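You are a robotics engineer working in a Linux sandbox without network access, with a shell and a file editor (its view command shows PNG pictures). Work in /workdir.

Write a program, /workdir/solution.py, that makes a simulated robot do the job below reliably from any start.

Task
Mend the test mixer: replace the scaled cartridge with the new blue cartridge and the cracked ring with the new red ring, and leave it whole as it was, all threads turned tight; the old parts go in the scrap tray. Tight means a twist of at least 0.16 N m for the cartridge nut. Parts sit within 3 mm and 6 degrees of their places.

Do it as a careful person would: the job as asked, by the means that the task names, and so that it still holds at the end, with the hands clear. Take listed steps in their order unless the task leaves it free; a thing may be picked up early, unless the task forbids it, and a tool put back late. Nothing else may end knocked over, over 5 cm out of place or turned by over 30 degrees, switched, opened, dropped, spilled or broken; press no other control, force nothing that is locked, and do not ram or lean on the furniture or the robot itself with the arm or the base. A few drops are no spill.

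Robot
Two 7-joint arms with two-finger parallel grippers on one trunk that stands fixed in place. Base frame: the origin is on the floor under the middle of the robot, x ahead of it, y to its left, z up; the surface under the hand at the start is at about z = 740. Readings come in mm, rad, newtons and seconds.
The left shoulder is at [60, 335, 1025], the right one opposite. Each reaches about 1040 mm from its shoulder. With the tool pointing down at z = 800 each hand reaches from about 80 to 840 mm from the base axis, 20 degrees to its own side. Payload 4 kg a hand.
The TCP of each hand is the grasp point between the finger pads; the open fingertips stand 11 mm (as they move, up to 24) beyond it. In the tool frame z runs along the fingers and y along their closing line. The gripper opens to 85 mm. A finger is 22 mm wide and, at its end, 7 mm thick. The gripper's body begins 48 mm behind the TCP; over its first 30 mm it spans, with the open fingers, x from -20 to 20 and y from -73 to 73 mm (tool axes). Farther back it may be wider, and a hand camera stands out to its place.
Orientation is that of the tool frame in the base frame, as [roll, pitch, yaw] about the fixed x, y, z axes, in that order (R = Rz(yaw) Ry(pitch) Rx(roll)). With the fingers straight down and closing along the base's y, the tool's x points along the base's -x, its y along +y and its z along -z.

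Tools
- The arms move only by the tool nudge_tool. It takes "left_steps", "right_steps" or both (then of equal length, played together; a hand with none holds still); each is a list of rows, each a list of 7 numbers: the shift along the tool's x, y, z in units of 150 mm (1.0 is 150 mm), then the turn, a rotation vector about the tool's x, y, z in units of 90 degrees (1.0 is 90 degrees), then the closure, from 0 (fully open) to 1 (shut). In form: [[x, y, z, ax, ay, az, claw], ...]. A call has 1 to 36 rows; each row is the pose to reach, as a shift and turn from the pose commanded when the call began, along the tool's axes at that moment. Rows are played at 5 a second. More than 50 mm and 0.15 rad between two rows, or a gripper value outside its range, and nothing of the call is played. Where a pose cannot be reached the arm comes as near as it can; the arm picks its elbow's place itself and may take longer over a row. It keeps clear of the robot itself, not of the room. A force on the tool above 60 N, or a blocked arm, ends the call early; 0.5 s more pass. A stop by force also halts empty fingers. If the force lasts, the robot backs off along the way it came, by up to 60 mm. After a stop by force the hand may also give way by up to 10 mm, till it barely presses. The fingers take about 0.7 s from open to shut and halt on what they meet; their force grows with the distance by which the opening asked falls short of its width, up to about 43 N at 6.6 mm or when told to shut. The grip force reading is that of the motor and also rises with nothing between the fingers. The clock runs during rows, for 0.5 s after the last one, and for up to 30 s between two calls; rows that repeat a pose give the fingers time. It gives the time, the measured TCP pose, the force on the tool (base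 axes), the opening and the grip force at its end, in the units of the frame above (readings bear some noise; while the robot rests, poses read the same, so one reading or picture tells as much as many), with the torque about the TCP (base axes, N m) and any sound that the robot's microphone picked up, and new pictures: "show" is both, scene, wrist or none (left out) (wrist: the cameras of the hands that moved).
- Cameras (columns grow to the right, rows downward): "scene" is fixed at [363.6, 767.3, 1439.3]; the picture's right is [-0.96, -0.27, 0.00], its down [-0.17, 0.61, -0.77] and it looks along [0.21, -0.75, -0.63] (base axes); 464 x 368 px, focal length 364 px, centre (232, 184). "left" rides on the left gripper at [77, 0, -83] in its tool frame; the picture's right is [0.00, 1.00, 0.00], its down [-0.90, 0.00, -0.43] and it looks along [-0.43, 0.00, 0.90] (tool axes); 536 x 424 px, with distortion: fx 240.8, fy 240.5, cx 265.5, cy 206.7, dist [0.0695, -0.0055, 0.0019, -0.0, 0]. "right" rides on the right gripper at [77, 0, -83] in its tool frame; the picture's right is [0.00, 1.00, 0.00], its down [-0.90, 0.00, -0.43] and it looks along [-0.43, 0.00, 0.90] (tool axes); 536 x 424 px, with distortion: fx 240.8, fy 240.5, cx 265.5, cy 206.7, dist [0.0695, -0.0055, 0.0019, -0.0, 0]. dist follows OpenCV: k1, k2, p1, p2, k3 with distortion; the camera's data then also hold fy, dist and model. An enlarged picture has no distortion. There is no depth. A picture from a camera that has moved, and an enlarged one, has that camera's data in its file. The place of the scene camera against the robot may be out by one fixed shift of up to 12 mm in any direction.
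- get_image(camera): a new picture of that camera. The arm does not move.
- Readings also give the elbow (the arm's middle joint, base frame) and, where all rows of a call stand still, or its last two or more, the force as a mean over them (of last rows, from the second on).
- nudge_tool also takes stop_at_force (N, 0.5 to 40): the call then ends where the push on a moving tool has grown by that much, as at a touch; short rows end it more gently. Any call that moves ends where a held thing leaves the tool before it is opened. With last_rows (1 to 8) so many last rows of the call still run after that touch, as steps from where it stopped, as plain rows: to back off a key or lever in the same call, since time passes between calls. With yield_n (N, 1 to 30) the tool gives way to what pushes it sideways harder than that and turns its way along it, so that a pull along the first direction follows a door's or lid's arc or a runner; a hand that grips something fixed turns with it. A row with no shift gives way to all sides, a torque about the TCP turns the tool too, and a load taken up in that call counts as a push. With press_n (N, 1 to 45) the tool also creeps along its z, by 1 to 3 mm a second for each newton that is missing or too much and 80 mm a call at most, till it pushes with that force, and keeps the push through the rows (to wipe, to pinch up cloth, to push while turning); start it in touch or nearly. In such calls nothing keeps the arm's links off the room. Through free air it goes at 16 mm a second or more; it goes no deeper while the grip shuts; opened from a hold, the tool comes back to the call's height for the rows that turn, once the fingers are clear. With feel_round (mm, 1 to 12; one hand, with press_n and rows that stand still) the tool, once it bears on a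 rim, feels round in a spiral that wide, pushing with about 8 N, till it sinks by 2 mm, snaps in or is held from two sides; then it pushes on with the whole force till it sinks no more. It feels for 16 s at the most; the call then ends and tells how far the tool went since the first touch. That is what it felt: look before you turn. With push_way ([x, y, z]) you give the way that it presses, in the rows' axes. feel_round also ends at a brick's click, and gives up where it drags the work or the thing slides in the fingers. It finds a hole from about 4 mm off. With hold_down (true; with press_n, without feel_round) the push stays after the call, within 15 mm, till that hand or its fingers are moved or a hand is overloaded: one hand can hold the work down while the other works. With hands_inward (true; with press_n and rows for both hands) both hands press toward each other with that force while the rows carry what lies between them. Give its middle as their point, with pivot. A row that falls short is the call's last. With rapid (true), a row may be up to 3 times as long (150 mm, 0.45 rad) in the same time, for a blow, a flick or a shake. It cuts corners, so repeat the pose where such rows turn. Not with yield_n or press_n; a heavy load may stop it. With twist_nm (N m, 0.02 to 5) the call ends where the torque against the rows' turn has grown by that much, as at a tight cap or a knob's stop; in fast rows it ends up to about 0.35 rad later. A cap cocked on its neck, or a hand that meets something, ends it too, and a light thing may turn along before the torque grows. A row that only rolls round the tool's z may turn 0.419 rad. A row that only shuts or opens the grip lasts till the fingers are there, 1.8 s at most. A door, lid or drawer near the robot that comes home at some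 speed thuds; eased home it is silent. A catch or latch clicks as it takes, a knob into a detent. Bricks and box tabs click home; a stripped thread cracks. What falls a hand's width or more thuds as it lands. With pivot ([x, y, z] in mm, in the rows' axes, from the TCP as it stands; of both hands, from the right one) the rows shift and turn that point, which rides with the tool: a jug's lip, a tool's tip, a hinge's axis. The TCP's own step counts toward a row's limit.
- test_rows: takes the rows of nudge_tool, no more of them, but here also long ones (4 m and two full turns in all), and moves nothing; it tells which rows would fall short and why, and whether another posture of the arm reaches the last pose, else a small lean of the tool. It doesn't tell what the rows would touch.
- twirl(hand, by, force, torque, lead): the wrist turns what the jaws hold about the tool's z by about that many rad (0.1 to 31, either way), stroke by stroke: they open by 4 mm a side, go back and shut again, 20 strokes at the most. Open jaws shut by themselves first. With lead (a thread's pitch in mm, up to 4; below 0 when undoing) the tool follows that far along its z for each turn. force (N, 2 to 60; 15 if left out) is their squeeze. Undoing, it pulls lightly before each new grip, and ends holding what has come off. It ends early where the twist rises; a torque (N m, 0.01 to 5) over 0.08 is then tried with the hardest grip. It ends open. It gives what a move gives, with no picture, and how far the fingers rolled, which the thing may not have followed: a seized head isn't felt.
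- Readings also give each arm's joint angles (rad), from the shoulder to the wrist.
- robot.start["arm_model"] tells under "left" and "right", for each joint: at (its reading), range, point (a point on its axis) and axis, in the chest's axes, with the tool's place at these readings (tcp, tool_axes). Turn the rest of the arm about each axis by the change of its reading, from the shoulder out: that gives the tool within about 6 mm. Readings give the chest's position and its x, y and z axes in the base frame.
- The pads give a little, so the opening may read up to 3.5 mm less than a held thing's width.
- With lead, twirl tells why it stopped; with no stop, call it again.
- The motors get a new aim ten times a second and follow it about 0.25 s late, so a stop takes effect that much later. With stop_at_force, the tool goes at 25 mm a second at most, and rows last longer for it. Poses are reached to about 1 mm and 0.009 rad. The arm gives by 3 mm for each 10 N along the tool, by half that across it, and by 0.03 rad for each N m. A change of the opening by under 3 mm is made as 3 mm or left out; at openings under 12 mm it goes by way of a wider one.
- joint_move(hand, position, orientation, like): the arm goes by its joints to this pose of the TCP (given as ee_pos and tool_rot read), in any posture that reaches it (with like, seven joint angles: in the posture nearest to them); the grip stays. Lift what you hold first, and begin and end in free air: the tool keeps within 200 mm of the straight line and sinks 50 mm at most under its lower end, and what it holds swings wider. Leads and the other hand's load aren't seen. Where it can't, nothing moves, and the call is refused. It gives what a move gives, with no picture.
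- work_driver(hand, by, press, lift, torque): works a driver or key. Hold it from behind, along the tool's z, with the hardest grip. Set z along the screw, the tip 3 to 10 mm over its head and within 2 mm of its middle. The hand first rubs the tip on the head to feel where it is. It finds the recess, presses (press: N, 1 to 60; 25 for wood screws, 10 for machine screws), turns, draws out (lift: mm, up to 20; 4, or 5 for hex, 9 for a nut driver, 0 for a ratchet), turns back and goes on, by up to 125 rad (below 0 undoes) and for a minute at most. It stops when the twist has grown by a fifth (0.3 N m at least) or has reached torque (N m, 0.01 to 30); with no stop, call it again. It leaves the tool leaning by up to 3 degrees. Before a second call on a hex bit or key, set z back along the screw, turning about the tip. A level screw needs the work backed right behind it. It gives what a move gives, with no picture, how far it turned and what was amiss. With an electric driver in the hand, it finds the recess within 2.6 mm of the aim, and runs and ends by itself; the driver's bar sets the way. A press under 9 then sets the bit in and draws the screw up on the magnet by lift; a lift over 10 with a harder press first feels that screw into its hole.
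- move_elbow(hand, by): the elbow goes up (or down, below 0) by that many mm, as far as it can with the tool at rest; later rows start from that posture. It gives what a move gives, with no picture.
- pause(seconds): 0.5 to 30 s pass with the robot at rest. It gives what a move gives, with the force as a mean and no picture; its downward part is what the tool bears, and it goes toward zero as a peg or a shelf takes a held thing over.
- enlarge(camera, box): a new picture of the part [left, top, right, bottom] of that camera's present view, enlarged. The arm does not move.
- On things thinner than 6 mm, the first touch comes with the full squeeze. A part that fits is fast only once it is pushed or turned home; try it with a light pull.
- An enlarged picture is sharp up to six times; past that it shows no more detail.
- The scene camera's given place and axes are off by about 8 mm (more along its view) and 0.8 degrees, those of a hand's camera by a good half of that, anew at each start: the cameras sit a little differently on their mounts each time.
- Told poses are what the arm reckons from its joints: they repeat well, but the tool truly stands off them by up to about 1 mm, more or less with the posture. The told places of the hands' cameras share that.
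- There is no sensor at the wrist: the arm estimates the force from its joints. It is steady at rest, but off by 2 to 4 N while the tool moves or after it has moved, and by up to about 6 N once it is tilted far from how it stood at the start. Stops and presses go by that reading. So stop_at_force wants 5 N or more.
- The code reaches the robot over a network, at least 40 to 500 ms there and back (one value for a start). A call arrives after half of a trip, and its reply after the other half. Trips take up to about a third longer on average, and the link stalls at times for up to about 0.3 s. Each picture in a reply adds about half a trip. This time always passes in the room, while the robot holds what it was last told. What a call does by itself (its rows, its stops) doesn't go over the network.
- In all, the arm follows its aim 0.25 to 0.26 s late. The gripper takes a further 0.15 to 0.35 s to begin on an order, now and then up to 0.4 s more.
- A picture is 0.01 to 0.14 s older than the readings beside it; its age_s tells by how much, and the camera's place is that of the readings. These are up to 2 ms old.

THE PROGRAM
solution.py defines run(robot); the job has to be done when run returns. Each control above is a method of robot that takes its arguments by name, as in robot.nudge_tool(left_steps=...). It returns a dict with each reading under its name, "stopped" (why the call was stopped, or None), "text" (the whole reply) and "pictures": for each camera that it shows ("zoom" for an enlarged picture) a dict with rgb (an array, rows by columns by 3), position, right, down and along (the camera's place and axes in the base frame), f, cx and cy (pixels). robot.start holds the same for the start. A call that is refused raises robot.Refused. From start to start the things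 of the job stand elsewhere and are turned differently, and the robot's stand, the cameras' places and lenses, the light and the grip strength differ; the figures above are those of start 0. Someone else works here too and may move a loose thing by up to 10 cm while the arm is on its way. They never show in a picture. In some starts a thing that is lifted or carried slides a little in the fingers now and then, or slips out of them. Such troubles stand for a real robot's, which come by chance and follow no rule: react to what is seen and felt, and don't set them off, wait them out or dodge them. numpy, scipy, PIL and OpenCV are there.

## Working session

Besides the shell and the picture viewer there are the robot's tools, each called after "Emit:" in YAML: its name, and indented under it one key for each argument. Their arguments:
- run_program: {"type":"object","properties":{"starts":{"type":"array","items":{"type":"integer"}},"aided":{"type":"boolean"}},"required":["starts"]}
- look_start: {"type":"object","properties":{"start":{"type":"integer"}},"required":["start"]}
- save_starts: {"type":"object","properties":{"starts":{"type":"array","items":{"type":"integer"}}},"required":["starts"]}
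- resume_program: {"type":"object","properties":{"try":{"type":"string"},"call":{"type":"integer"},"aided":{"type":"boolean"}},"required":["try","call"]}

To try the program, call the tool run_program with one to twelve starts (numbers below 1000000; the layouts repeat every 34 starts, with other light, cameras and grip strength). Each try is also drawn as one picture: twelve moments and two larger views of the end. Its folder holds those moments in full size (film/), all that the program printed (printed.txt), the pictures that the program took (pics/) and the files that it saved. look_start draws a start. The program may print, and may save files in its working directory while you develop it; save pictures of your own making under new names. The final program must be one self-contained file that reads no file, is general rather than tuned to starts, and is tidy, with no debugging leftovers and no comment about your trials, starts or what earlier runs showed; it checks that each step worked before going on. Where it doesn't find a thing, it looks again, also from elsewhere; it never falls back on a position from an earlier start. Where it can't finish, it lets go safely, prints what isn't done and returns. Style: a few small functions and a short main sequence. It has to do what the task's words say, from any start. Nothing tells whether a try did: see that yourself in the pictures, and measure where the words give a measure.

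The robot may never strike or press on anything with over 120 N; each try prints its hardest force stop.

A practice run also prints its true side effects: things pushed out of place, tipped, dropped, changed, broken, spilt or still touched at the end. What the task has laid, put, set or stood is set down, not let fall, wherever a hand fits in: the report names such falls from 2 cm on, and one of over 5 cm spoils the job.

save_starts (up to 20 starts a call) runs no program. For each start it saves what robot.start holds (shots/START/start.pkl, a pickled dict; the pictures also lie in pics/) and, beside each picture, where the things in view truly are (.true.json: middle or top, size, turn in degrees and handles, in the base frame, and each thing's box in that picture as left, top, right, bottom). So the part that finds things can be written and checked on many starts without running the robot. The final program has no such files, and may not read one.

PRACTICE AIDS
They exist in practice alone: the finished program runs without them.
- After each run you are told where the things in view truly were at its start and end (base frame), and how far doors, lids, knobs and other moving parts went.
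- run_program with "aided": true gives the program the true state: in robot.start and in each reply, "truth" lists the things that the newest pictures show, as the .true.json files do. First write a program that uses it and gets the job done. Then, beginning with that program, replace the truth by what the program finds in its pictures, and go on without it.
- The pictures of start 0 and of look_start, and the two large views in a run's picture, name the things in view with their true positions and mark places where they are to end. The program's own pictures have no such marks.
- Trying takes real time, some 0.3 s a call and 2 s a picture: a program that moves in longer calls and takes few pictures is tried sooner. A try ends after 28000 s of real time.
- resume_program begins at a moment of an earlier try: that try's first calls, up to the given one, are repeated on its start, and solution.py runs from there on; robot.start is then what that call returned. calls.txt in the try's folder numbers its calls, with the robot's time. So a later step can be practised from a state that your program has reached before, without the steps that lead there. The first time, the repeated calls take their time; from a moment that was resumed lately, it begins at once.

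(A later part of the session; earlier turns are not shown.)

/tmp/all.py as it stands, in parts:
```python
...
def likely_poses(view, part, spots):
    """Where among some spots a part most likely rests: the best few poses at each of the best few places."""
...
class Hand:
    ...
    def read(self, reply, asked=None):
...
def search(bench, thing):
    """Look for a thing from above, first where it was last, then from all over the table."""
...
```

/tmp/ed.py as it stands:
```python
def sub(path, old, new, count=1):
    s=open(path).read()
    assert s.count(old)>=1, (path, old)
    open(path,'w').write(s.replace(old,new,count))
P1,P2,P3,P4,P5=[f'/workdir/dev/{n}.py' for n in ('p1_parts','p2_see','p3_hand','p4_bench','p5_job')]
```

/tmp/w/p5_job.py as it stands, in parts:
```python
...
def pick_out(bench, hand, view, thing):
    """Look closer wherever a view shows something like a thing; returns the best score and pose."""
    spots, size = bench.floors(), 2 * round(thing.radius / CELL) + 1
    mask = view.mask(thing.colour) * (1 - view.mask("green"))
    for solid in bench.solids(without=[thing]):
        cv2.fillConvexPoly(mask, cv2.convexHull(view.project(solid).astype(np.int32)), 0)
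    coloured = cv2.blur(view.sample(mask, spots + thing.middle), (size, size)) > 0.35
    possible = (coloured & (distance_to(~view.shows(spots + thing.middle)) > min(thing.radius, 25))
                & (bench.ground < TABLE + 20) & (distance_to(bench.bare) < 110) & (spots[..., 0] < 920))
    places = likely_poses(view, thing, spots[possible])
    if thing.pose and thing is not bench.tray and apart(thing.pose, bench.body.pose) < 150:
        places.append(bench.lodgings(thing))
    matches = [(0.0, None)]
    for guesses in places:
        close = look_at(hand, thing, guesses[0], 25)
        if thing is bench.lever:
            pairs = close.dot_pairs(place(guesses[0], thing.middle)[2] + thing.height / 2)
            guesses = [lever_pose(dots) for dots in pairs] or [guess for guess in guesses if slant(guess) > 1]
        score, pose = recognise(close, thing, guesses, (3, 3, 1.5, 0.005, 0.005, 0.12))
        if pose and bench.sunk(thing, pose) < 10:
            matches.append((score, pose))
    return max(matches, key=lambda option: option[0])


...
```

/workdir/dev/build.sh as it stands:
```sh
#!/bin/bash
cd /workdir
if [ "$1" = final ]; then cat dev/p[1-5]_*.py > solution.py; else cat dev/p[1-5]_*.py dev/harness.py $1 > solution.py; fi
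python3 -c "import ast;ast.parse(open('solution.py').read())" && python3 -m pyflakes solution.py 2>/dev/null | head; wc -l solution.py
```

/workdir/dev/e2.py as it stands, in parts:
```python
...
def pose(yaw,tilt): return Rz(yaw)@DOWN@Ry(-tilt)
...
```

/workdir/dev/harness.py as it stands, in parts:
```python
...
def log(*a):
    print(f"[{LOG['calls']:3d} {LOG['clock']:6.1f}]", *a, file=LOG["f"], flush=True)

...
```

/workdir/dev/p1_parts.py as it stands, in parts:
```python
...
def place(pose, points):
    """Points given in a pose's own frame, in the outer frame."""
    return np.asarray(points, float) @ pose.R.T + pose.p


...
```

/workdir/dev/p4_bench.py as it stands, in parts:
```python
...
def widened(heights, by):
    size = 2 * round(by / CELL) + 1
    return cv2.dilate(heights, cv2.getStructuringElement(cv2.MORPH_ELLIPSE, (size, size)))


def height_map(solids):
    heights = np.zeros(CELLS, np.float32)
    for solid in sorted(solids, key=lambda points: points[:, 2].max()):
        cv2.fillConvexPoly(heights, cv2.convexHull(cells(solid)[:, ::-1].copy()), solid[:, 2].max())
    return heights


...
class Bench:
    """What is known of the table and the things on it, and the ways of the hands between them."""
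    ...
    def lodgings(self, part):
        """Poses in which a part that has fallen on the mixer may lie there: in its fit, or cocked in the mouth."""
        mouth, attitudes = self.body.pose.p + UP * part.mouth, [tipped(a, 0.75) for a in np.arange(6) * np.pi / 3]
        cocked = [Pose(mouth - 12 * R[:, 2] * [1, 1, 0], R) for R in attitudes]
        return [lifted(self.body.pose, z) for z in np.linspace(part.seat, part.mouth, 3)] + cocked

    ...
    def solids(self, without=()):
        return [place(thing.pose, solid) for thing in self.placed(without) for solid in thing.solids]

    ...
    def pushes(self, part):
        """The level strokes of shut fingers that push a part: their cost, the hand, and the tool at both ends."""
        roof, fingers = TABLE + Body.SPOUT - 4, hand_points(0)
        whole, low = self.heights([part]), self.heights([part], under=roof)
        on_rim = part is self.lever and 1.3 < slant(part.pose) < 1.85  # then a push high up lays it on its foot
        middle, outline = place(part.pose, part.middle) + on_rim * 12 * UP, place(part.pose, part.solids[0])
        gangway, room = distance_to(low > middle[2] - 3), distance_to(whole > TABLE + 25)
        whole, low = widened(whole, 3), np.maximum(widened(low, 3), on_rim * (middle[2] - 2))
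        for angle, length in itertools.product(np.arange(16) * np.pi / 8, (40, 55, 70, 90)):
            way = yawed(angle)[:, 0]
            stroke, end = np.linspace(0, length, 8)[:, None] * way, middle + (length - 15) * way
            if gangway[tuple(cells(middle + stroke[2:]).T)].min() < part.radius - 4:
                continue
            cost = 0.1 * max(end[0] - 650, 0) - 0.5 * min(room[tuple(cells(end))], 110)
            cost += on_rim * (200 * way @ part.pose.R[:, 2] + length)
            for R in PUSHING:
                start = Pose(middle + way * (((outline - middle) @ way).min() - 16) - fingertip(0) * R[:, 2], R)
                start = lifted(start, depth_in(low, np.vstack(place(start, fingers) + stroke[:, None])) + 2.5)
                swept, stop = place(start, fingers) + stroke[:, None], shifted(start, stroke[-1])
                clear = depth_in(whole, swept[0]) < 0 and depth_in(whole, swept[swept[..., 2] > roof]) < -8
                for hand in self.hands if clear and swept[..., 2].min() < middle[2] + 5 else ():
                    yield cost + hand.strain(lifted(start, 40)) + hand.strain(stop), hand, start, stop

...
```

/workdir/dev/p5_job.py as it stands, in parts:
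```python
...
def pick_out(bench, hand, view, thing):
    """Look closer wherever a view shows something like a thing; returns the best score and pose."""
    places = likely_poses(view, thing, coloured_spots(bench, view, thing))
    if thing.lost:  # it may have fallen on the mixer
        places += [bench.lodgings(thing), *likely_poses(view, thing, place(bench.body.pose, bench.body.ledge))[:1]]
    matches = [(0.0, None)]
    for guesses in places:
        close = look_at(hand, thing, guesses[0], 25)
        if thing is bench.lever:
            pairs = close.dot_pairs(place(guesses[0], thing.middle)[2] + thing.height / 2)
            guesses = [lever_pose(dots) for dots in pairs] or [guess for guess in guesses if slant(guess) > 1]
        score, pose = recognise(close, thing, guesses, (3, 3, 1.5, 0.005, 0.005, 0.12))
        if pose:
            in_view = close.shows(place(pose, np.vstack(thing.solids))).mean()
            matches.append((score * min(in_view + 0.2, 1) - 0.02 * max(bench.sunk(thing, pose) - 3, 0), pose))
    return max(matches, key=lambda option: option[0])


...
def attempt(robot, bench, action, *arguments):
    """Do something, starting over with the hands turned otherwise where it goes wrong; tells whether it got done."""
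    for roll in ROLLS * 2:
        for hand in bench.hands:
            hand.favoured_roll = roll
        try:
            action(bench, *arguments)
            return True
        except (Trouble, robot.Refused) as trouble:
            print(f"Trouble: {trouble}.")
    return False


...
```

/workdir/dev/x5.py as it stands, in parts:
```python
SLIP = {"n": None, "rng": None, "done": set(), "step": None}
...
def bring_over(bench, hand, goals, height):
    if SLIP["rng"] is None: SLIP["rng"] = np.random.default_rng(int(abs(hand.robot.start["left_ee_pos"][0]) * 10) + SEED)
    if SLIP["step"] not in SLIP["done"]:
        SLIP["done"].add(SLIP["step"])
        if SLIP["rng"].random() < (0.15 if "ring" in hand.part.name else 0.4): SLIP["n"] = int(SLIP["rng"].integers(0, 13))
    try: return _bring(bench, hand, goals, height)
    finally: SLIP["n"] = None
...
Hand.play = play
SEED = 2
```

```bash
cd /workdir && cat > /tmp/w/e7.py <<'E'
exec(open('/tmp/ed.py').read())
sub(P5, '''        places += [bench.lodgings(thing), *likely_poses(view, thing, place(bench.body.pose, bench.body.ledge))[:1]]
''', '''        places.append(bench.lodgings(thing))
    if thing.lost and thing is not bench.lever:
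        places += likely_poses(view, thing, place(bench.body.pose, bench.body.ledge))[:1]
''')
sub(P4, '''  # then a push high up lays it on its foot
''', '''  # then a push high up lays it flat
''')
sub(P4, '''        whole, low = widened(whole, 3), np.maximum(widened(low, 3), on_rim * (middle[2] - 2))
''', '''        whole = widened(np.maximum(whole, height_map(place(part.pose, handle) for handle in part.solids[1:])), 3)
        low = np.maximum(widened(low, 3), on_rim * (middle[2] - 2))
''')
sub(P4, '''            cost += on_rim * (200 * way @ part.pose.R[:, 2] + length)
''', '''            cost += on_rim * (length + np.interp(way @ part.pose.R[:, 2], [-1, 0, 1], [0, 200, 20]))
''')
E
python3 /tmp/w/e7.py; cat > dev/x8.py <<'E'

exec(open("/workdir/dev/x5.py").read()) if 0 else None
E
cat dev/x5.py | sed 's/(0.15 if "ring" in hand.part.name else 0.4)/1/; s/^SEED = 2/SEED = 5/' > dev/x8.py; cat >> dev/x8.py <<'E'

def _run(robot):
    bench = Bench(robot)
    attempt(robot, bench, start_step, survey)
    for k in range(4):
        SLIP["done"] = {(2, "lever")} if k % 2 else {(1, "lever")}
        if not attempt(robot, bench, start_step, take_off, bench.lever): break
        if not attempt(robot, bench, start_step, fit, bench.lever, bench.shroud): break
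    else: print("ALL OK")
E
sed -i 's/for roll in ROLLS \* 2:/for roll in ROLLS * 2:/' dev/p5_job.py; dev/build.sh dev/x8.py
```

```text
1485 solution.py
```

Emit:
run_program:
  starts: [4,1,9,14,27,30]
  aided: true

```text
start 4: the program ran to its end; ended at 875 s after 406 calls; force stops 0; side effects: hk lever was dropped, not set down; picture: runs/035_start4/film.png
truly, at the start (base frame, mm): blue cartridge middle [634.0, -394.0, 774.0], turned 104.0 degrees; red ring middle [788.0, -25.0, 745.0], turned -179.0 degrees; tap shroud middle [630.0, -50.0, 878.0], turned -90.0 degrees; mixer lever middle [596.0, -50.0, 916.0], turned -90.0 degrees; scrap tray top [755.0, 266.0, 744.0], turned -84.0 degrees
truly, at the end (base frame, mm): blue cartridge middle [634.0, -394.0, 774.0], turned 104.0 degrees; red ring middle [788.0, -25.0, 745.0], turned -179.0 degrees; tap shroud middle [630.0, -50.0, 878.0], turned -90.0 degrees; mixer lever middle [596.0, -49.0, 916.0], turned -92.0 degrees; scrap tray top [757.0, 266.0, 744.0], turned -83.0 degrees; scrap tray middle [757.0, 266.0, 757.0], turned -83.0 degrees; leaflet middle [902.0, -332.0, 873.0], turned -96.0 degrees
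  toss lever 0
Trouble: the lever slipped out of the fingers.
Trouble: the right arm fell short.
  toss lever 9
Trouble: the lever slipped out of the fingers.
Trouble: the lever slipped out of the fingers.
  toss lever 5
Trouble: the lever slipped out of the fingers.
  toss lever 1
Trouble: the lever slipped out of the fingers.
ALL OK

start 1: the program ran to its end; ended at 673 s after 323 calls; force stops 0; side effects: hk lever was dropped, not set down; picture: runs/035_start1/film.png
truly, at the start (base frame, mm): blue cartridge middle [458.0, -221.0, 774.0], turned -62.0 degrees; red ring middle [630.0, -144.0, 745.0], turned -26.0 degrees; tap shroud middle [630.0, 0.0, 878.0], turned -90.0 degrees; mixer lever middle [595.0, 0.0, 916.0], turned -90.0 degrees; scrap tray top [748.0, 245.0, 744.0], turned -55.0 degrees
truly, at the end (base frame, mm): blue cartridge middle [458.0, -221.0, 774.0], turned -62.0 degrees; red ring middle [630.0, -144.0, 745.0], turned -26.0 degrees; tap shroud middle [630.0, 0.0, 878.0], turned -90.0 degrees; mixer lever middle [596.0, 0.0, 916.0], turned -91.0 degrees; scrap tray top [762.0, 257.0, 744.0], turned -45.0 degrees; leaflet middle [840.0, -229.0, 873.0], turned -94.0 degrees; scrap tray middle [762.0, 257.0, 757.0], turned -45.0 degrees
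  toss lever 0
Trouble: the lever slipped out of the fingers.
Trouble: the left arm fell short.
  toss lever 2
Trouble: the lever slipped out of the fingers.
Trouble: the left arm fell short.
  toss lever 5
Trouble: the lever slipped out of the fingers.
Trouble: the left arm fell short.
  toss lever 2
Trouble: the lever slipped out of the fingers.
ALL OK

start 9: the program ran to its end; ended at 893 s after 429 calls; force stops 0; side effects: none; picture: runs/035_start9/film.png
truly, at the start (base frame, mm): blue cartridge middle [524.0, -323.0, 774.0], turned 109.0 degrees; red ring middle [534.0, -179.0, 745.0], turned 158.0 degrees; tap shroud middle [630.0, -50.0, 878.0], turned -90.0 degrees; mixer lever middle [596.0, -50.0, 916.0], turned -90.0 degrees; scrap tray top [520.0, 296.0, 744.0], turned -58.0 degrees
truly, at the end (base frame, mm): blue cartridge middle [524.0, -323.0, 774.0], turned 109.0 degrees; red ring middle [380.0, -80.0, 745.0], turned -121.0 degrees; tap shroud middle [630.0, -50.0, 878.0], turned -90.0 degrees; mixer lever middle [596.0, -51.0, 916.0], turned -88.0 degrees; scrap tray top [520.0, 296.0, 744.0], turned -58.0 degrees; scrap tray middle [520.0, 296.0, 757.0], turned -58.0 degrees; leaflet middle [851.0, -363.0, 873.0], turned -106.0 degrees
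Trouble: the lever slipped out of the fingers.
Trouble: the lever slipped out of the fingers.
  toss lever 1
Trouble: the lever slipped out of the fingers.
  toss lever 3
Trouble: the lever slipped out of the fingers.
  toss lever 10
Trouble: the lever slipped out of the fingers.
ALL OK

start 14: the program ran to its end; ended at 1916 s after 876 calls; force stops 0; side effects: none; picture: runs/035_start14/film.png
truly, at the start (base frame, mm): blue cartridge middle [615.0, -168.0, 774.0], turned 71.0 degrees; red ring middle [728.0, -356.0, 745.0], turned 34.0 degrees; tap shroud middle [630.0, -50.0, 878.0], turned -90.0 degrees; mixer lever middle [595.0, -50.0, 916.0], turned -90.0 degrees; scrap tray top [627.0, 294.0, 744.0], turned -106.0 degrees
truly, at the end (base frame, mm): blue cartridge middle [594.0, -213.0, 774.0], turned 62.0 degrees; red ring middle [728.0, -356.0, 745.0], turned 34.0 degrees; tap shroud middle [630.0, -50.0, 878.0], turned -90.0 degrees; mixer lever middle [520.0, -58.0, 772.0], turned -10.0 degrees; scrap tray top [627.0, 294.0, 744.0], turned -106.0 degrees; leaflet middle [958.0, -236.0, 873.0], turned -97.0 degrees
  toss lever 6
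Trouble: the lever slipped out of the fingers.
  toss lever 0
Trouble: the lever slipped out of the fingers.
Trouble: the lever can't be stood on the table.
Trouble: the lever is not to be seen.
Trouble: the right arm fell short.
Trouble: the right arm fell short.
Trouble: the right arm fell short.
Trouble: the right arm fell short.
Trouble: the right arm fell short.

start 27: the program ran to its end; ended at 1003 s after 436 calls; force stops 0; side effects: hk lever was dropped, not set down; picture: runs/035_start27/film.png
truly, at the start (base frame, mm): blue cartridge middle [574.0, -161.0, 774.0], turned -59.0 degrees; red ring middle [642.0, -313.0, 745.0], turned -102.0 degrees; tap shroud middle [630.0, 50.0, 878.0], turned -90.0 degrees; mixer lever middle [595.0, 50.0, 916.0], turned -90.0 degrees; scrap tray top [645.0, 405.0, 744.0], turned -69.0 degrees
truly, at the end (base frame, mm): blue cartridge middle [574.0, -161.0, 774.0], turned -59.0 degrees; red ring middle [642.0, -313.0, 745.0], turned -102.0 degrees; tap shroud middle [630.0, 50.0, 878.0], turned -90.0 degrees; mixer lever middle [596.0, 52.0, 916.0], turned -92.0 degrees; scrap tray top [645.0, 405.0, 744.0], turned -69.0 degrees; scrap tray middle [645.0, 405.0, 757.0], turned -69.0 degrees; leaflet middle [832.0, -316.0, 873.0], turned -80.0 degrees
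Trouble: the lever slipped out of the fingers.
Trouble: the lever slipped out of the fingers.
Trouble: the lever slipped out of the fingers.
Trouble: the lever slipped out of the fingers.
  toss lever 2
Trouble: the lever slipped out of the fingers.
Trouble: the lever slipped out of the fingers.
  toss lever 8
Trouble: the lever slipped out of the fingers.
  toss lever 3
Trouble: the lever slipped out of the fingers.
  toss lever 4
Trouble: the lever slipped out of the fingers.
ALL OK

start 30: the program ran to its end; ended at 878 s after 410 calls; force stops 0; side effects: hk lever was dropped, not set down; picture: runs/035_start30/film.png
truly, at the start (base frame, mm): blue cartridge middle [616.0, -221.0, 774.0], turned 161.0 degrees; red ring middle [719.0, 147.0, 745.0], turned 123.0 degrees; tap shroud middle [630.0, 50.0, 878.0], turned -90.0 degrees; mixer lever middle [595.0, 50.0, 916.0], turned -90.0 degrees; scrap tray top [503.0, 309.0, 744.0], turned -58.0 degrees; scrap tray middle [503.0, 309.0, 757.0], turned -58.0 degrees
truly, at the end (base frame, mm): blue cartridge middle [616.0, -221.0, 774.0], turned 161.0 degrees; red ring middle [719.0, 147.0, 745.0], turned 123.0 degrees; tap shroud middle [630.0, 50.0, 878.0], turned -90.0 degrees; mixer lever middle [596.0, 50.0, 916.0], turned -90.0 degrees; scrap tray top [503.0, 309.0, 744.0], turned -58.0 degrees; scrap tray middle [503.0, 309.0, 757.0], turned -58.0 degrees; leaflet middle [934.0, -174.0, 873.0], turned -88.0 degrees
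  toss lever 2
Trouble: the lever slipped out of the fingers.
  toss lever 2
Trouble: the lever slipped out of the fingers.
  toss lever 6
Trouble: the lever slipped out of the fingers.
  toss lever 7
Trouble: the lever slipped out of the fingers.
ALL OK
```

```bash
cd /workdir && for s in 4 1 9 14 27 30; do echo "== $s"; grep "TOSSED\|TROUBLE\|swing_down\|push_out\|\] fit\|] take_off" runs/035_start$s/log.txt | cut -c1-70 | sed 's/TROUBLE the lever slipped out of the fingers/slip/' | tr -s ' ' | tr '\n' ';' ; echo; done; ls runs/035_start4; cat runs/035_start4/printed.txt | tail -3
```

```text
== 4
[ 63 109.4] fit lever shroud;[ 76 133.0] TOSSED lever;[ 76 133.0] slip;[ 84 137.1] fit lever shroud;[115 218.6] TROUBLE the right arm fell short;[126 239.4] TOSSED lever;[126 239.4] slip;[133 243.9] fit lever shroud;[162 309.9] slip;[185 368.8] swing_down left;[192 377.3] fit lever shroud;[205 406.2] TOSSED lever;[205 406.2] slip;[223 446.3] fit lever shroud;[223 446.3] push_out lever;[285 599.4] TOSSED lever;[285 599.4] slip;[354 747.4] push_out lever;[383 837.0] fit lever shroud;
== 1
[ 63 114.3] fit lever shroud;[ 74 136.8] TOSSED lever;[ 74 136.8] slip;[ 81 140.6] fit lever shroud;[109 207.3] TROUBLE the left arm fell short;[119 225.1] TOSSED lever;[119 225.1] slip;[127 230.5] push_out lever;[156 314.7] fit lever shroud;[190 385.6] TROUBLE the left arm fell short;[207 419.9] fit lever shroud;[220 448.3] TOSSED lever;[220 448.3] slip;[228 451.9] fit lever shroud;[228 451.9] push_out lever;[285 595.6] TROUBLE the left arm fell short;[295 613.8] TOSSED lever;[295 613.8] slip;[303 619.3] fit lever shroud;
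== 9
[ 56 95.5] fit lever shroud;[ 67 114.8] slip;[ 76 120.6] fit lever shroud;[ 86 156.4] slip;[ 95 161.1] fit lever shroud;[110 202.2] push_out lever;[140 273.4] push_out lever;[169 349.1] push_out lever;[229 490.3] TOSSED lever;[229 490.3] slip;[258 558.1] swing_down right;[265 565.6] fit lever shroud;[303 639.6] fit lever shroud;[314 661.3] TOSSED lever;[314 661.3] slip;[322 664.8] fit lever shroud;[322 664.8] push_out lever;[380 797.1] TOSSED lever;[380 797.1] slip;[400 845.2] swing_down right;[407 853.5] fit lever shroud;
== 14
[ 58 99.2] fit lever shroud;[ 70 123.0] TOSSED lever;[ 70 123.0] slip;[ 92 165.0] fit lever shroud;[124 238.7] TOSSED lever;[124 238.7] slip;[194 372.1] push_out lever;[271 552.0] push_out lever;[346 728.1] push_out lever;[423 904.5] push_out lever;[499 1083.8] push_out lever;[574 1260.3] TROUBLE the lever can't be stood on the table;[574 1260.3] push_out lever;[648 1429.8] TROUBLE the lever is not to be seen;[716 1573.1] push_out lever;[784 1728.5] push_out lever;[809 1798.8] TROUBLE the right arm fell short;[826 1826.0] TROUBLE the right arm fell short;[843 1854.6] TROUBLE the right arm fell short;[860 1888.0] TROUBLE the right arm fell short;[876 1916.0] TROUBLE the right arm fell short;
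== 27
[ 62 108.2] slip;[ 76 141.0] slip;[ 91 183.3] slip;[109 228.5] slip;[118 236.3] fit lever shroud;[128 287.5] TOSSED lever;[128 287.5] slip;[136 291.2] fit lever shroud;[136 291.2] push_out lever;[158 365.7] slip;[167 372.9] fit lever shroud;[201 455.2] TOSSED lever;[201 455.2] slip;[207 459.5] fit lever shroud;[243 539.5] fit lever shroud;[254 562.4] TOSSED lever;[254 562.4] slip;[326 757.4] fit lever shroud;[326 757.4] push_out lever;[385 900.7] TOSSED lever;[385 900.7] slip;[405 949.1] swing_down left;[412 957.9] fit lever shroud;
== 30
[ 57 103.7] fit lever shroud;[ 69 126.0] TOSSED lever;[ 69 126.0] slip;[113 212.0] fit lever shroud;[148 296.9] TOSSED lever;[148 296.9] slip;[170 360.1] swing_down left;[177 368.6] fit lever shroud;[214 431.7] fit lever shroud;[226 454.5] TOSSED lever;[226 454.5] slip;[298 618.5] fit lever shroud;[298 618.5] push_out lever;[360 772.3] TOSSED lever;[360 772.3] slip;[380 829.0] swing_down right;[387 837.7] fit lever shroud;
calls.txt
film
film.png
log.txt
map.png
pics
printed.txt
solution.py
views.pkl
  toss lever 1
Trouble: the lever slipped out of the fingers.
ALL OK
```

```bash
cd /workdir && for s in 4 1; do grep -B9 "fell short" runs/035_start$s/log.txt | cut -c1-190 | head -21; echo; done; for s in 4 1 9 27 30; do echo == $s; grep -B1 "TOSSED" runs/035_start$s/log.txt | grep nudge | cut -c1-70; done
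```

```text
[108  206.6]     nudge r 21  p [629.5 -49.3 994.5] F [-0.1  0.2 -0.4] Tz 0.07 w 72.5 j [ 0.2  1.  -1.   0.7  0.8  1.7  2.1] 
[109  206.6]   see 45 r lever  score 0.69 (0.69 0.69) p [630.94 -49.41 903.99] axis [0. 0. 1.] yaw 178.9 moved [ 1.48 -0.11  0.13] ERR [ 0.44  0.59 -0.01] true tilt/yaw [  0. -90.] 0.6s
[110  208.9]     nudge r 4  p [630.4 -49.7 955.2] F [ 0.1 -0.1 -0.2] Tz 0.07 w 72.5 j [ 0.2  1.  -1.   0.8  0.8  1.6  2. ] 
[111  211.7]     nudge r 11 {'stop_at_force': 7.0} p [631.  -49.1 928.1] F [0.1 0.2 0.8] Tz 0.15 w 72.5 j [ 0.2  1.  -1.   0.8  0.8  1.5  2. ] 
[112  213.7]     nudge r 2  p [630.3 -49.3 928.1] F [-1.4 -2.1  0.4] Tz 0.05 w 51.5 j [ 0.2  1.  -1.   0.8  0.8  1.5  2. ] 
[113  215.1]     nudge r 4  p [630.5 -49.3 928.4] F [  3.6   0.6 -18.8] Tz 0.31 w 51.5 j [ 0.2  1.1 -1.   0.8  0.8  1.6  2. ] 
[114  216.6]     nudge r 4  p [630.9 -49.  975.6] F [ 0.4 -0.7 -1.6] Tz 0.03 w 51.5 j [ 0.2  1.  -1.   0.8  0.8  1.6  2. ] 
[114  216.6]       TEXT heard: pop KEY
[115  218.6]     nudge r 7  p [630.3 -49.4 930.1] F [-1.7 -0.3  2.8] Tz 0.11 w 51.5 j [ 0.2  1.  -1.   0.8  0.8  1.6  2. ] 
[115  218.6] TROUBLE the right arm fell short

[102  193.5]   see 43 l lever  score 0.76 (0.76 0.76) p [629.58  -0.07 905.15] axis [ 0. -0.  1.] yaw 178.9 moved [ 0.06  0.12 -0.16] ERR [-0.92 -0.47  1.15] true tilt/yaw [  0. -91.] 0.6s
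[103  196.0]     nudge l 4  p [630.1   0.  956.1] F [ 0.1 -0.4  0.3] Tz 0.05 w 72.0 j [ 0.3  1.1 -0.8  0.6  0.7  1.7  2.1] 
[104  197.1]     nudge l 2  p [630.   -0.1 955.9] F [ 0.  -0.3  0.3] Tz 0.12 w 72.0 j [ 0.3  1.1 -0.8  0.6  0.7  1.7  2.1] 
[105  200.0]     nudge l 11 {'stop_at_force': 7.0} p [629.5  -0.1 928.6] F [-0.1 -0.9  0.5] Tz 0.12 w 72.0 j [ 0.3  1.1 -0.8  0.7  0.7  1.6  2.1] 
[106  202.2]     nudge l 2  p [629.5  -0.7 928.9] F [-0.1 -0.5  0.4] Tz 0.14 w 51.5 j [ 0.3  1.1 -0.8  0.7  0.7  1.6  2.1] 
[107  203.7]     nudge l 4  p [629.6  -0.7 929.2] F [  6.8  -4.5 -15.5] Tz 0.02 w 51.5 j [ 0.3  1.1 -0.8  0.6  0.7  1.6  2.1] 
[108  205.2]     nudge l 4  p [628.5  -0.1 976.1] F [-0.6 -0.3 -0.6] Tz 0.14 w 51.5 j [ 0.3  1.  -0.8  0.6  0.7  1.7  2.1] 
[108  205.2]       TEXT heard: pop KEY
[109  207.3]     nudge l 7  p [629.4  -0.  930.5] F [-0.4 -1.3  3.4] Tz 0.08 w 51.5 j [ 0.3  1.1 -0.8  0.7  0.7  1.6  2.1] 
[109  207.3] TROUBLE the left arm fell short
--
[183  373.1]     nudge l 4  p [629.4   0.4 996. ] F [-1.  -0.6 -0.1] Tz 0.16 w 72.0 j [ 0.4  1.  -0.8  0.4  0.7  1.8  2.1] 
[184  373.1]   see 65 l lever  score 0.75 (0.76 0.75) p [629.46   0.04 904.98] axis [0.01 0.   1.  ] yaw -177.1 moved [-0.15 -0.22 -0.11] ERR [-1.03  0.44  0.98] true tilt/yaw [  0. -89.] 0.
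[185  375.4]     nudge l 4  p [629.2   0.  956.2] F [-0.3 -0.9  0.2] Tz 0.13 w 72.0 j [ 0.3  1.1 -0.8  0.6  0.7  1.6  2. ] 
[186  378.3]     nudge l 11 {'stop_at_force': 7.0} p [629.2   0.2 928.9] F [-0.4 -0.9  0.4] Tz 0.06 w 72.0 j [ 0.3  1.1 -0.8  0.7  0.7  1.6  2. ] 
[187  380.5]     nudge l 2  p [629.4  -0.5 929.2] F [-0.3 -0.9  0.6] Tz 0.09 w 51.5 j [ 0.3  1.1 -0.8  0.7  0.7  1.6  2. ] 
[188  382.0]     nudge l 4  p [629.5  -0.5 929.5] F [  6.6  -4.3 -15.7] Tz 0.00 w 51.5 j [ 0.3  1.1 -0.8  0.6  0.7  1.6  2. ] 
[189  383.5]     nudge l 4  p [629.1   0.4 976. ] F [-0.4 -1.2 -1.6] Tz 0.09 w 51.5 j [ 0.3  1.  -0.8  0.6  0.7  1.7  2. ] 
[189  383.5]       TEXT heard: pop KEY
[190  385.6]     nudge l 7  p [629.2  -0.3 931.2] F [-0.1 -1.4  4.3] Tz 0.03 w 51.5 j [ 0.3  1.1 -0.8  0.7  0.7  1.6  2. ] 
[190  385.6] TROUBLE the left arm fell short

== 4
== 1
[ 74  136.8]     nudge l 5  p [460.4 340.1 956.8] F [ 0.6 -1.  -0.1] T
== 9
== 27
[254  562.4]     nudge l 6  p [420.  339.7 955. ] F [ 0.6  0.8 -0.8] T
== 30
[ 69  126.0]     nudge l 7  p [598.1  40.  954.9] F [-1.3  1.5 -0.1] T
[226  454.5]     nudge l 9  p [630.4  50.6 955.1] F [-0.1  0.5  0.4] T
```

```bash
cd /workdir && printf 'def run(robot):\n    robot.pause(seconds=3)\n' > solution.py; grep -n "" runs/035_start14/log.txt | grep -v "score 0.[0-3]\|nothing\|pick_out" | awk -F: '$1>170' | grep -v "nudge [rl] [0-9]*  p" | cut -d: -f2- | cut -c1-215 | sed -n 1,60p
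```

```text
[148  283.2]   see 71 r lever  score 0.47 (0.48 0.47 0.49 0.47 0.39 0.39) p [506.16 -79.68 763.27] axis [-0.07  1.    0.01] yaw 4.0 moved [-1.34  1.32 -2.72] ERR [-10.67   8.39  -8.57] true tilt/yaw [88. -2.] 1.1s
[149  283.2]   see 72 r lever ASKEW score 0.48 (0.54 0.47 0.52 0.46 0.52 0.46) p [541.17 -60.45 768.44] axis [ 0.05 -1.    0.05] yaw -176.7 moved [4.31 1.06 2.44] ERR [25.76  3.47 -3.02] true tilt/yaw [88. -2.] 1.0s
[155  299.8]   see 77 r lever ASKEW score 0.47 (0.60 0.34 0.55 0.30 0.52 0.35) p [ 852.09 -368.81  788.33] axis [-0.92  0.11 -0.38] yaw 77.2 moved [  3.99 -15.86  22.33] ERR [ 325.   -291.51   11.67] true tilt/yaw [
[157  299.8]   see 79 r lever ASKEW score 0.40 (0.52 0.25 0.52 0.24 0.27 0.22) p [894.27 -41.85 777.  ] axis [-0.91  0.1  -0.4 ] yaw -79.5 moved [ 5.77 -4.21 11.01] ERR [367.22  35.36   0.2 ] true tilt/yaw [88. -2.]
[158  299.8]   see 80 r lever ASKEW score 0.40 (0.52 0.32 0.48 0.32 0.52 0.32) p [ 856.81 -339.76  785.42] axis [-0.92  0.1  -0.38] yaw 79.9 moved [ 6.21 -9.31 19.42] ERR [ 329.69 -262.51    8.79] true tilt/yaw [88.
[162  313.5]   see 83 r lever ASKEW score 0.50 (0.63 0.21 0.40 0.23 0.64 0.21) p [ 849.33 -407.78  776.54] axis [-0.86  0.09 -0.5 ] yaw 56.4 moved [ 8.73  0.17 10.55] ERR [ 322.92 -330.63   -1.51] true tilt/yaw [88.
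[163  313.5]   see 84 r lever ASKEW score 0.58 (0.58 0.15 0.72 0.17 0.70 0.18) p [ 848.72 -398.44  779.34] axis [-0.86  0.09 -0.5 ] yaw 77.8 moved [ 7.72 -8.76 13.34] ERR [ 322.33 -321.3     1.24] true tilt/yaw [88.
[194  372.1] lay_aside lever
[194  372.1]   plan lever NONE
[194  372.1]   plan lever NONE
[194  372.1]   plan lever NONE
[194  372.1] push_out lever
[198  404.4]     nudge r 16 {'stop_at_force': 7.0} p [ 515.8 -121.6  804.2] F [ 2.7 -0.5  1.4] Tz 0.44 w 0.0 j [-0.6  1.1 -0.9  1.8 -0.1  0.5  1.7] 
[199  408.5]     nudge r 17 {'stop_at_force': 10} p [516.2 -82.1 805.9] F [ 0.4 -2.7  7.1] Tz 0.19 w 0.0 j [-0.5  1.1 -0.9  1.8 -0.2  0.4  1.7] 
[200  409.9] search lever
[205  415.9]   see 112 r lever  score 0.40 (0.38 0.37 0.38 0.37 0.39 0.40) p [898.27 -40.17 768.32] axis [ 0.13  0.99 -0.  ] yaw -7.2 moved [ 8.27 -1.67  2.32] ERR [379.79  29.83  -3.72] true tilt/yaw [ 88. -10.] 1.
[206  415.9]   see 113 r lever ASKEW score 0.50 (0.58 0.47 0.63 0.50 0.58 0.41) p [ 894.81 -496.52  771.81] axis [ 0.6   0.69 -0.41] yaw 140.2 moved [10.52  3.31  5.82] ERR [ 382.02 -430.14   -5.11] true tilt/yaw [ 
[218  444.3]   see 123 r lever ASKEW score 0.49 (0.57 0.36 0.37 0.30 0.52 0.32) p [489.41 -38.96 745.79] axis [-0.02 -0.99 -0.14] yaw 8.3 moved [  1.91   2.54 -20.2 ] ERR [-30.84   7.06 -27.9 ] true tilt/yaw [ 88. -
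[225  457.6]   see 129 r lever ASKEW score 0.54 (0.51 0.42 0.64 0.42 0.36 0.28) p [539.93 -74.68 757.75] axis [0.02 0.98 0.2 ] yaw 176.3 moved [ 1.48  6.21 -8.25] ERR [ 20.2   -4.82 -11.86] true tilt/yaw [ 88. -10.]
[231  474.0]   see 134 r lever ASKEW score 0.55 (0.11 0.34 0.55 0.34 0.61 0.34) p [ 852.44 -366.27  773.88] axis [-0.98  0.17  0.02] yaw 80.1 moved [  4.1  -14.4    7.89] ERR [ 320.53 -306.16    2.14] true tilt/yaw 
[254  528.3]   see 152 r lever ASKEW score 0.42 (0.56 0.15 0.56 0.15 0.56 0.16) p [ 829.85 -396.56  767.85] axis [ 0.86 -0.1   0.49] yaw 68.7 moved [ 10.69 -10.93   1.86] ERR [ 320.31 -339.74    1.81] true tilt/yaw 
[255  528.3]   see 153 r lever ASKEW score 0.51 (0.65 0.22 0.41 0.24 0.64 0.22) p [ 849.19 -407.85  776.56] axis [-0.86  0.1  -0.49] yaw 59.9 moved [ 8.35 -0.98 10.56] ERR [ 318.75 -348.58   -1.42] true tilt/yaw [ 8
[271  552.0]   plan lever NONE
[271  552.0]   plan lever NONE
[271  552.0]   plan lever NONE
[271  552.0] push_out lever
[276  586.6]     nudge r 17 {'stop_at_force': 7.0} p [ 846.  -367.3  796.6] F [0.3 0.  1.5] Tz -0.03 w 0.0 j [-0.2  1.1 -0.2  1.   0.3  0.7  1.5] 
[277  594.3]     nudge r 31 {'stop_at_force': 10} p [ 811.4 -448.8  797.3] F [-0.4  0.   0.7] Tz -0.07 w 0.0 j [-0.3  1.1 -0.3  1.1  0.3  0.6  1.6] 
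[278  596.3] search lever
[297  622.1]   see 180 r lever ASKEW score 0.53 (0.49 0.39 0.62 0.41 0.36 0.28) p [539.04 -75.17 755.25] axis [0.03 0.99 0.17] yaw 175.4 moved [  0.59   5.72 -10.74] ERR [ 19.37  -5.25 -14.74] true tilt/yaw [ 88. -1
[300  622.1]   see 183 r lever ASKEW score 0.49 (0.34 0.32 0.23 0.24 0.62 0.36) p [ 862.17 -387.66  761.61] axis [-0.9   0.1  -0.42] yaw 84.1 moved [ 16.33 -13.29  -4.39] ERR [ 331.27 -328.46  -15.52] true tilt/yaw 
[304  640.5]   see 186 r lever ASKEW score 0.50 (0.41 0.21 0.64 0.20 0.64 0.19) p [ 849.19 -407.35  776.18] axis [-0.87  0.11 -0.49] yaw 69.7 moved [ 8.22 -1.57 10.19] ERR [ 318.7  -348.05   -1.7 ] true tilt/yaw [ 8
[305  640.5]   see 187 r lever ASKEW score 0.51 (0.65 0.19 0.56 0.15 0.65 0.20) p [ 849.36 -398.27  778.64] axis [-0.86  0.1  -0.51] yaw 71.3 moved [ 6.02 -8.9  12.65] ERR [ 319.   -339.07    0.52] true tilt/yaw [ 8
[309  649.1]   see 190 r lever ASKEW score 0.43 (0.56 0.35 0.57 0.31 0.55 0.35) p [ 856.44 -368.95  779.77] axis [-0.9   0.1  -0.43] yaw 82.9 moved [  8.68 -14.97  13.78] ERR [ 325.56 -309.75    2.62] true tilt/yaw 
[316  662.8]   see 196 r lever ASKEW score 0.48 (0.56 0.36 0.55 0.36 0.37 0.31) p [488.58 -40.36 758.98] axis [-0.02 -0.99 -0.14] yaw 9.1 moved [ 3.58  1.14 -7.02] ERR [-31.7    5.67 -14.75] true tilt/yaw [ 88. -10.
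[322  673.4]   see 201 r lever ASKEW score 0.42 (0.54 0.28 0.29 0.20 0.28 0.11) p [ 832.29 -446.1   769.14] axis [ 0.92 -0.13 -0.37] yaw 82.4 moved [5.39 0.96 3.15] ERR [ 323.4  -389.71   -7.39] true tilt/yaw [ 88. 
[346  728.1]   plan lever NONE
[346  728.1]   plan lever NONE
[346  728.1]   plan lever NONE
[346  728.1] push_out lever
[351  760.7]     nudge r 16 {'stop_at_force': 7.0} p [ 847.6 -362.   799. ] F [ 0.8 -0.4  1. ] Tz -0.05 w 0.0 j [-0.2  1.2 -0.   0.8 -0.4  0.9  0.9] 
[352  767.4]     nudge r 30 {'stop_at_force': 10} p [ 812.9 -445.6  799.8] F [ 0.9  1.1 -0.1] Tz -0.14 w 0.0 j [-0.3  1.1 -0.   0.9 -0.4  0.8  1. ] 
[353  769.6] search lever
[379  812.7]   see 241 r lever ASKEW score 0.49 (0.63 0.21 0.40 0.23 0.61 0.21) p [ 849.95 -408.04  774.81] axis [-0.86  0.11 -0.49] yaw 57.1 moved [9.11 1.33 8.81] ERR [ 319.49 -348.72   -3.13] true tilt/yaw [ 88. 
[380  812.7]   see 242 r lever ASKEW score 0.51 (0.56 0.15 0.56 0.15 0.65 0.19) p [ 848.97 -398.67  779.13] axis [-0.85  0.1  -0.51] yaw 70.9 moved [ 5.5  -7.9  13.14] ERR [ 318.63 -339.47    0.97] true tilt/yaw [ 8
[385  822.8]   see 246 r lever ASKEW score 0.52 (0.51 0.40 0.64 0.41 0.63 0.40) p [ 856.35 -387.06  774.22] axis [-0.9   0.1  -0.42] yaw 77.6 moved [ 10.51 -12.69   8.22] ERR [ 325.43 -327.87   -2.86] true tilt/yaw 
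[392  835.8]   see 252 r lever ASKEW score 0.46 (0.55 0.35 0.33 0.31 0.51 0.32) p [487.89 -41.01 762.42] axis [-0.03 -0.99 -0.15] yaw 9.1 moved [ 0.39  0.49 -3.57] ERR [-32.42   5.02 -11.34] true tilt/yaw [ 88. -10.
[393  835.8]   see 253 r lever ASKEW score 0.45 (0.40 0.37 0.46 0.33 0.53 0.37) p [507.97 -41.2  757.38] axis [-0.02 -0.99 -0.13] yaw 176.7 moved [-4.99 -2.19 -8.61] ERR [-12.27   4.8  -16.18] true tilt/yaw [ 88. -1
[423  904.5]   plan lever NONE
[423  904.5]   plan lever NONE
[423  904.5]   plan lever NONE
[423  904.5] push_out lever
[428  937.6]     nudge r 16 {'stop_at_force': 7.0} p [ 845.8 -367.1  795.9] F [0.1 0.1 0.8] Tz -0.03 w 0.0 j [ 0.   1.1  0.2  1.  -0.3  0.7  1.8] 
[429  944.5]     nudge r 31 {'stop_at_force': 10} p [ 812.  -450.3  796.6] F [0.9 2.  0.3] Tz -0.36 w 0.0 j [-0.1  1.   0.1  1.1 -0.3  0.6  2. ] 
[430  946.8] search lever
[449  975.8]   see 292 r lever ASKEW score 0.40 (0.49 0.36 0.33 0.35 0.30 0.23) p [ 904.36 -509.56  762.86] axis [ 0.64  0.74 -0.22] yaw 141.2 moved [ 4.29  1.05 -3.13] ERR [ 392.1  -442.66  -11.85] true tilt/yaw [ 
[451  975.8]   see 294 r lever ASKEW score 0.54 (0.67 0.35 0.22 0.19 0.63 0.30) p [ 862.21 -400.61  757.73] axis [-0.9   0.09 -0.42] yaw 73.1 moved [19.11 -7.66 -8.27] ERR [ 331.29 -341.48  -19.36] true tilt/yaw [ 8
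[452  975.8]   see 295 r lever ASKEW score 0.55 (0.61 0.34 0.68 0.34 0.66 0.34) p [ 864.46 -403.84  752.47] axis [-0.9   0.09 -0.43] yaw 77.7 moved [ 21.12  -9.48 -13.53] ERR [ 333.57 -344.74  -24.69] true tilt/yaw 
[456  994.9]   see 298 r lever ASKEW score 0.49 (0.62 0.23 0.62 0.23 0.50 0.17) p [ 848.18 -407.57  777.38] axis [-0.86  0.11 -0.49] yaw 59.7 moved [ 7.21 -1.79 11.39] ERR [ 317.74 -348.19   -0.57] true tilt/yaw [ 8
[457  994.9]   see 299 r lever ASKEW score 0.50 (0.64 0.18 0.56 0.15 0.64 0.17) p [ 850.57 -398.91  775.52] axis [-0.86  0.1  -0.5 ] yaw 72.2 moved [  7.1  -10.63   9.53] ERR [ 320.14 -339.68   -2.49] true tilt/yaw 
```

Emit:
resume_program:
  try: "035_start1"
  call: 76

```text
start 1: the program ran to its end; ended at 144 s after 1 calls; force stops 0; side effects: none; picture: runs/036_start1/film.png
truly, at the start (base frame, mm): blue cartridge middle [458.0, -221.0, 774.0], turned -62.0 degrees; red ring middle [630.0, -144.0, 745.0], turned -26.0 degrees; tap shroud middle [630.0, 0.0, 878.0], turned -90.0 degrees; mixer lever middle [595.0, 0.0, 916.0], turned -90.0 degrees; scrap tray top [748.0, 245.0, 744.0], turned -55.0 degrees
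truly, at the end (base frame, mm): blue cartridge middle [458.0, -221.0, 774.0], turned -62.0 degrees; red ring middle [630.0, -144.0, 745.0], turned -26.0 degrees; tap shroud middle [630.0, 0.0, 878.0], turned -90.0 degrees; mixer lever middle [460.0, 338.0, 752.0], turned -84.0 degrees; scrap tray top [748.0, 245.0, 744.0], turned -55.0 degrees; scrap tray middle [748.0, 245.0, 757.0], turned -55.0 degrees
```

Emit:
resume_program:
  try: "035_start30"
  call: 71

```text
start 30: the program ran to its end; ended at 133 s after 1 calls; force stops 0; side effects: none; picture: runs/037_start30/film.png
truly, at the start (base frame, mm): blue cartridge middle [616.0, -221.0, 774.0], turned 161.0 degrees; red ring middle [719.0, 147.0, 745.0], turned 123.0 degrees; tap shroud middle [630.0, 50.0, 878.0], turned -90.0 degrees; mixer lever middle [595.0, 50.0, 916.0], turned -90.0 degrees; scrap tray top [503.0, 309.0, 744.0], turned -58.0 degrees; scrap tray middle [503.0, 309.0, 757.0], turned -58.0 degrees
truly, at the end (base frame, mm): blue cartridge middle [616.0, -221.0, 774.0], turned 161.0 degrees; red ring middle [719.0, 147.0, 745.0], turned 123.0 degrees; tap shroud middle [630.0, 50.0, 878.0], turned -90.0 degrees; mixer lever middle [607.0, -589.0, 752.0], turned -99.0 degrees; scaled cartridge middle [630.0, 50.0, 886.0], turned -90.0 degrees; scrap tray top [503.0, 309.0, 744.0], turned -58.0 degrees; leaflet middle [934.0, -174.0, 873.0], turned -88.0 degrees; scrap tray middle [503.0, 309.0, 757.0], turned -58.0 degrees
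```

Emit:
resume_program:
  try: "035_start30"
  call: 226

```text
start 30: the program ran to its end; ended at 458 s after 1 calls; force stops 0; side effects: none; picture: runs/038_start30/film.png
truly, at the start (base frame, mm): blue cartridge middle [616.0, -221.0, 774.0], turned 161.0 degrees; red ring middle [719.0, 147.0, 745.0], turned 123.0 degrees; tap shroud middle [630.0, 50.0, 878.0], turned -90.0 degrees; mixer lever middle [595.0, 50.0, 916.0], turned -90.0 degrees; scrap tray top [503.0, 309.0, 744.0], turned -58.0 degrees; scrap tray middle [503.0, 309.0, 757.0], turned -58.0 degrees
truly, at the end (base frame, mm): blue cartridge middle [616.0, -221.0, 774.0], turned 161.0 degrees; red ring middle [719.0, 147.0, 745.0], turned 123.0 degrees; tap shroud middle [630.0, 50.0, 878.0], turned -90.0 degrees; mixer lever middle [364.0, 88.0, 760.0], turned -27.0 degrees; scaled cartridge middle [630.0, 50.0, 886.0], turned -90.0 degrees; scrap tray top [503.0, 309.0, 744.0], turned -58.0 degrees; scrap tray middle [503.0, 309.0, 757.0], turned -58.0 degrees; leaflet middle [934.0, -174.0, 873.0], turned -88.0 degrees
```

```bash
cd /workdir && for s in 4 1 9 14 27 30; do echo "== $s"; python3 - $s <<'E'
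import sys,re
out=[];last=None
for l in open(f'/workdir/runs/035_start{sys.argv[1]}/log.txt'):
    n=l[1:4].strip()
    m=re.search(r'see \d+ . lever.*true tilt/yaw \[\s*([\d.]+)',l)
    if m:
        t=round(float(m.group(1))/10)*10
        if t!=last: out.append(f'tilt{t}'); last=t
    for k in('TOSSED','push_out','swing_down','let_go'):
        if k in l: out.append(f'{k[:4]}@{n}')
    if 'slipped' in l and not out[-1].startswith('TOSS'): out.append(f'SLIP@{n}')
print(' '.join(out))
E
done
```

```text
== 4
tilt0 let_@60 TOSS@76 let_@104 let_@115 TOSS@126 let_@151 SLIP@162 tilt180 tilt60 swin@185 let_@189 tilt0 TOSS@205 tilt90 push@223 tilt0 let_@250 let_@274 TOSS@285 tilt90 push@354 tilt0 let_@380 let_@403
== 1
tilt0 let_@60 TOSS@74 let_@97 let_@109 TOSS@119 tilt90 push@127 tilt0 let_@153 let_@179 let_@190 let_@204 TOSS@220 tilt90 push@228 tilt0 let_@253 let_@274 let_@285 TOSS@295 let_@320
== 9
tilt0 let_@53 SLIP@67 SLIP@86 let_@107 push@110 push@140 push@169 let_@196 let_@218 TOSS@229 tilt180 tilt60 swin@258 let_@262 tilt0 let_@286 let_@300 TOSS@314 tilt90 push@322 tilt0 let_@347 let_@369 TOSS@380 tilt180 tilt60 swin@400 let_@404 tilt0 let_@426
== 14
tilt0 let_@55 TOSS@70 let_@112 TOSS@124 tilt90 push@194 push@271 push@346 push@423 push@499 push@574 push@716 push@784
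== 27
tilt0 SLIP@62 tilt180 SLIP@76 SLIP@91 SLIP@109 tilt0 TOSS@128 push@136 SLIP@158 let_@188 TOSS@201 let_@226 let_@240 TOSS@254 tilt90 push@326 tilt0 let_@351 let_@374 TOSS@385 tilt180 tilt60 swin@405 let_@409 tilt0 let_@433
== 30
tilt0 let_@54 TOSS@69 let_@136 TOSS@148 tilt180 tilt60 swin@170 let_@174 tilt0 let_@196 let_@211 TOSS@226 tilt90 push@298 tilt0 let_@324 let_@348 TOSS@360 tilt180 tilt60 swin@380 let_@384 tilt0 let_@407
```

Emit:
resume_program:
  try: "035_start30"
  call: 356

```text
start 30: the program ran to its end; ended at 769 s after 1 calls; force stops 0; side effects: none; picture: runs/039_start30/film.png
truly, at the start (base frame, mm): blue cartridge middle [616.0, -221.0, 774.0], turned 161.0 degrees; red ring middle [719.0, 147.0, 745.0], turned 123.0 degrees; tap shroud middle [630.0, 50.0, 878.0], turned -90.0 degrees; mixer lever middle [595.0, 50.0, 916.0], turned -90.0 degrees; scrap tray top [503.0, 309.0, 744.0], turned -58.0 degrees; scrap tray middle [503.0, 309.0, 757.0], turned -58.0 degrees
truly, at the end (base frame, mm): blue cartridge middle [616.0, -221.0, 774.0], turned 161.0 degrees; red ring middle [719.0, 147.0, 745.0], turned 123.0 degrees; tap shroud middle [630.0, 50.0, 878.0], turned -90.0 degrees; mixer lever middle [596.0, 51.0, 916.0], turned -92.0 degrees; scrap tray top [503.0, 309.0, 744.0], turned -58.0 degrees; scrap tray middle [503.0, 309.0, 757.0], turned -58.0 degrees; leaflet middle [934.0, -174.0, 873.0], turned -88.0 degrees
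```

```bash
cd /workdir && for s in 4 1 9 27 30; do echo "== $s"; grep -B3 "TOSSED" runs/035_start$s/log.txt | grep nudge | cut -c1-60 | awk '{print}' | tr -s ' ' | tr '\n' ';' | sed 's/nudge//g'; echo; done;  grep -B3 "TOSSED" runs/032_start4/log.txt | grep "nudge\|TOSS" | cut -c1-60 | tr -s ' ' | tr '\n' ';' | sed 's/nudge//g'
```

```text
== 4
[ 75 131.3]  r 5 p [ 419.2 -219.7 954.7] F [ 0.2;[ 76 133.0]  r 5 p [ 541. -122.3 952.6] F [ 0.7;[126 239.4]  r 13 p [ 420.2 -220.1 954.5] F [ 0.;[204 403.5]  r 5 p [454.9 220.7 955.1] F [ 0.4 -0;[205 406.2]  r 10 p [585.4 17.9 952.7] F [-0.8 -;[284 597.7]  r 8 p [ 419.8 -220.4 953.5] F [-0.5;[285 599.4]  r 5 p [ 419.5 -220.4 835.5] F [ 0.7;
== 1
[ 73 135.1]  l 6 p [460.4 339.5 805. ] F [-0.1 -0;[ 74 136.8]  l 5 p [460.4 340.1 956.8] F [ 0.6 -1;[119 225.1]  l 7 p [561.7 136.8 954.6] F [ 0.2 -0;[219 445.6]  l 5 p [459.7 338.8 955.6] F [-0.3 -0;[220 448.3]  l 10 p [560.7 135.1 954.3] F [ 0.2 -;[295 613.8]  l 7 p [561.7 136.7 955.3] F [-1.3 -0;
== 9
[229 490.3]  r 3 p [630.8 -49.5 956. ] F [ 0.4 -1;[314 661.3]  r 6 p [ 441.5 -460.6 955.9] F [ 0.4;[379 793.8]  r 2 p [630.8 -49.4 956.4] F [ 0.2 -0;[380 797.1]  r 14 p [ 440.4 -460.7 955.1] F [-0.;
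== 27
[128 287.5]  l 6 p [435. 77.9 955.7] F [-0.4 0;[200 452.3]  l 2 p [631.1 50.8 955.2] F [-0.4 -0;[201 455.2]  l 11 p [420.2 340.3 956. ] F [-0.7 ;[253 560.0]  l 6 p [420.4 340.2 803.9] F [ 0. 0;[254 562.4]  l 6 p [420. 339.7 955. ] F [ 0.6 0;[384 898.2]  l 2 p [631.3 50.2 955.4] F [-0.6 -0;[385 900.7]  l 9 p [443.9 308. 955.6] F [-0.6 -1;
== 30
[ 68 124.0]  l 5 p [400.9 -20. 955.5] F [-1. -0;[ 69 126.0]  l 7 p [598.1 40. 954.9] F [-1.3 1;[147 294.7]  l 2 p [631.2 48.9 955.9] F [-1.4 0;[148 296.9]  l 7 p [432.1 -9.9 955.8] F [-0.3 1;[225 452.1]  l 5 p [399.2 -19.4 955.4] F [ 1.6 2;[226 454.5]  l 9 p [630.4 50.6 955.1] F [-0.1 0;[359 769.7]  l 2 p [631. 49.6 955.3] F [-0.3 0;[360 772.3]  l 9 p [399.8 -19.9 954.9] F [-0.7 0;
[ 57 97.3]  r 8 p [ 420.4 -220.3 954.6] F [ 0.7;[ 58 99.0]  r 5 p [ 419.5 -219.3 836.1] F [ 0.3;[ 58 99.0] TOSSED lever;[137 265.4]  r 2 p [631.4 -49.5 963.7] F [ 1. 0;[138 268.0]  r 10 p [ 481. -320.1 964.1] F [-0.;[138 268.0] TOSSED cartridge nut;[200 391.9]  l 2 p [631.4 -50.5 916.3] F [-0.4 0;[201 395.5]  l 15 p [755.3 241.7 914.7] F [0.7 0.;[201 395.5] TOSSED scaled cartridge;[307 606.4]  r 6 p [ 460.3 -401.8 965.6] F [-1.2;[307 606.4] TOSSED cartridge nut;[374 818.8]  r 6 p [799.2 -77. 959.9] F [ 0.4 1;[374 818.8] TOSSED red ring;[435 915.0]  r 5 p [ 468.7 -184.4 955.9] F [ 0.2;[436 917.2]  r 7 p [631.3 -49.5 955.6] F [-0.7 0;[437 918.5]  r 3 p [631.6 -49.6 951.6] F [-1.1 0;[437 918.5] TOSSED lever;
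```

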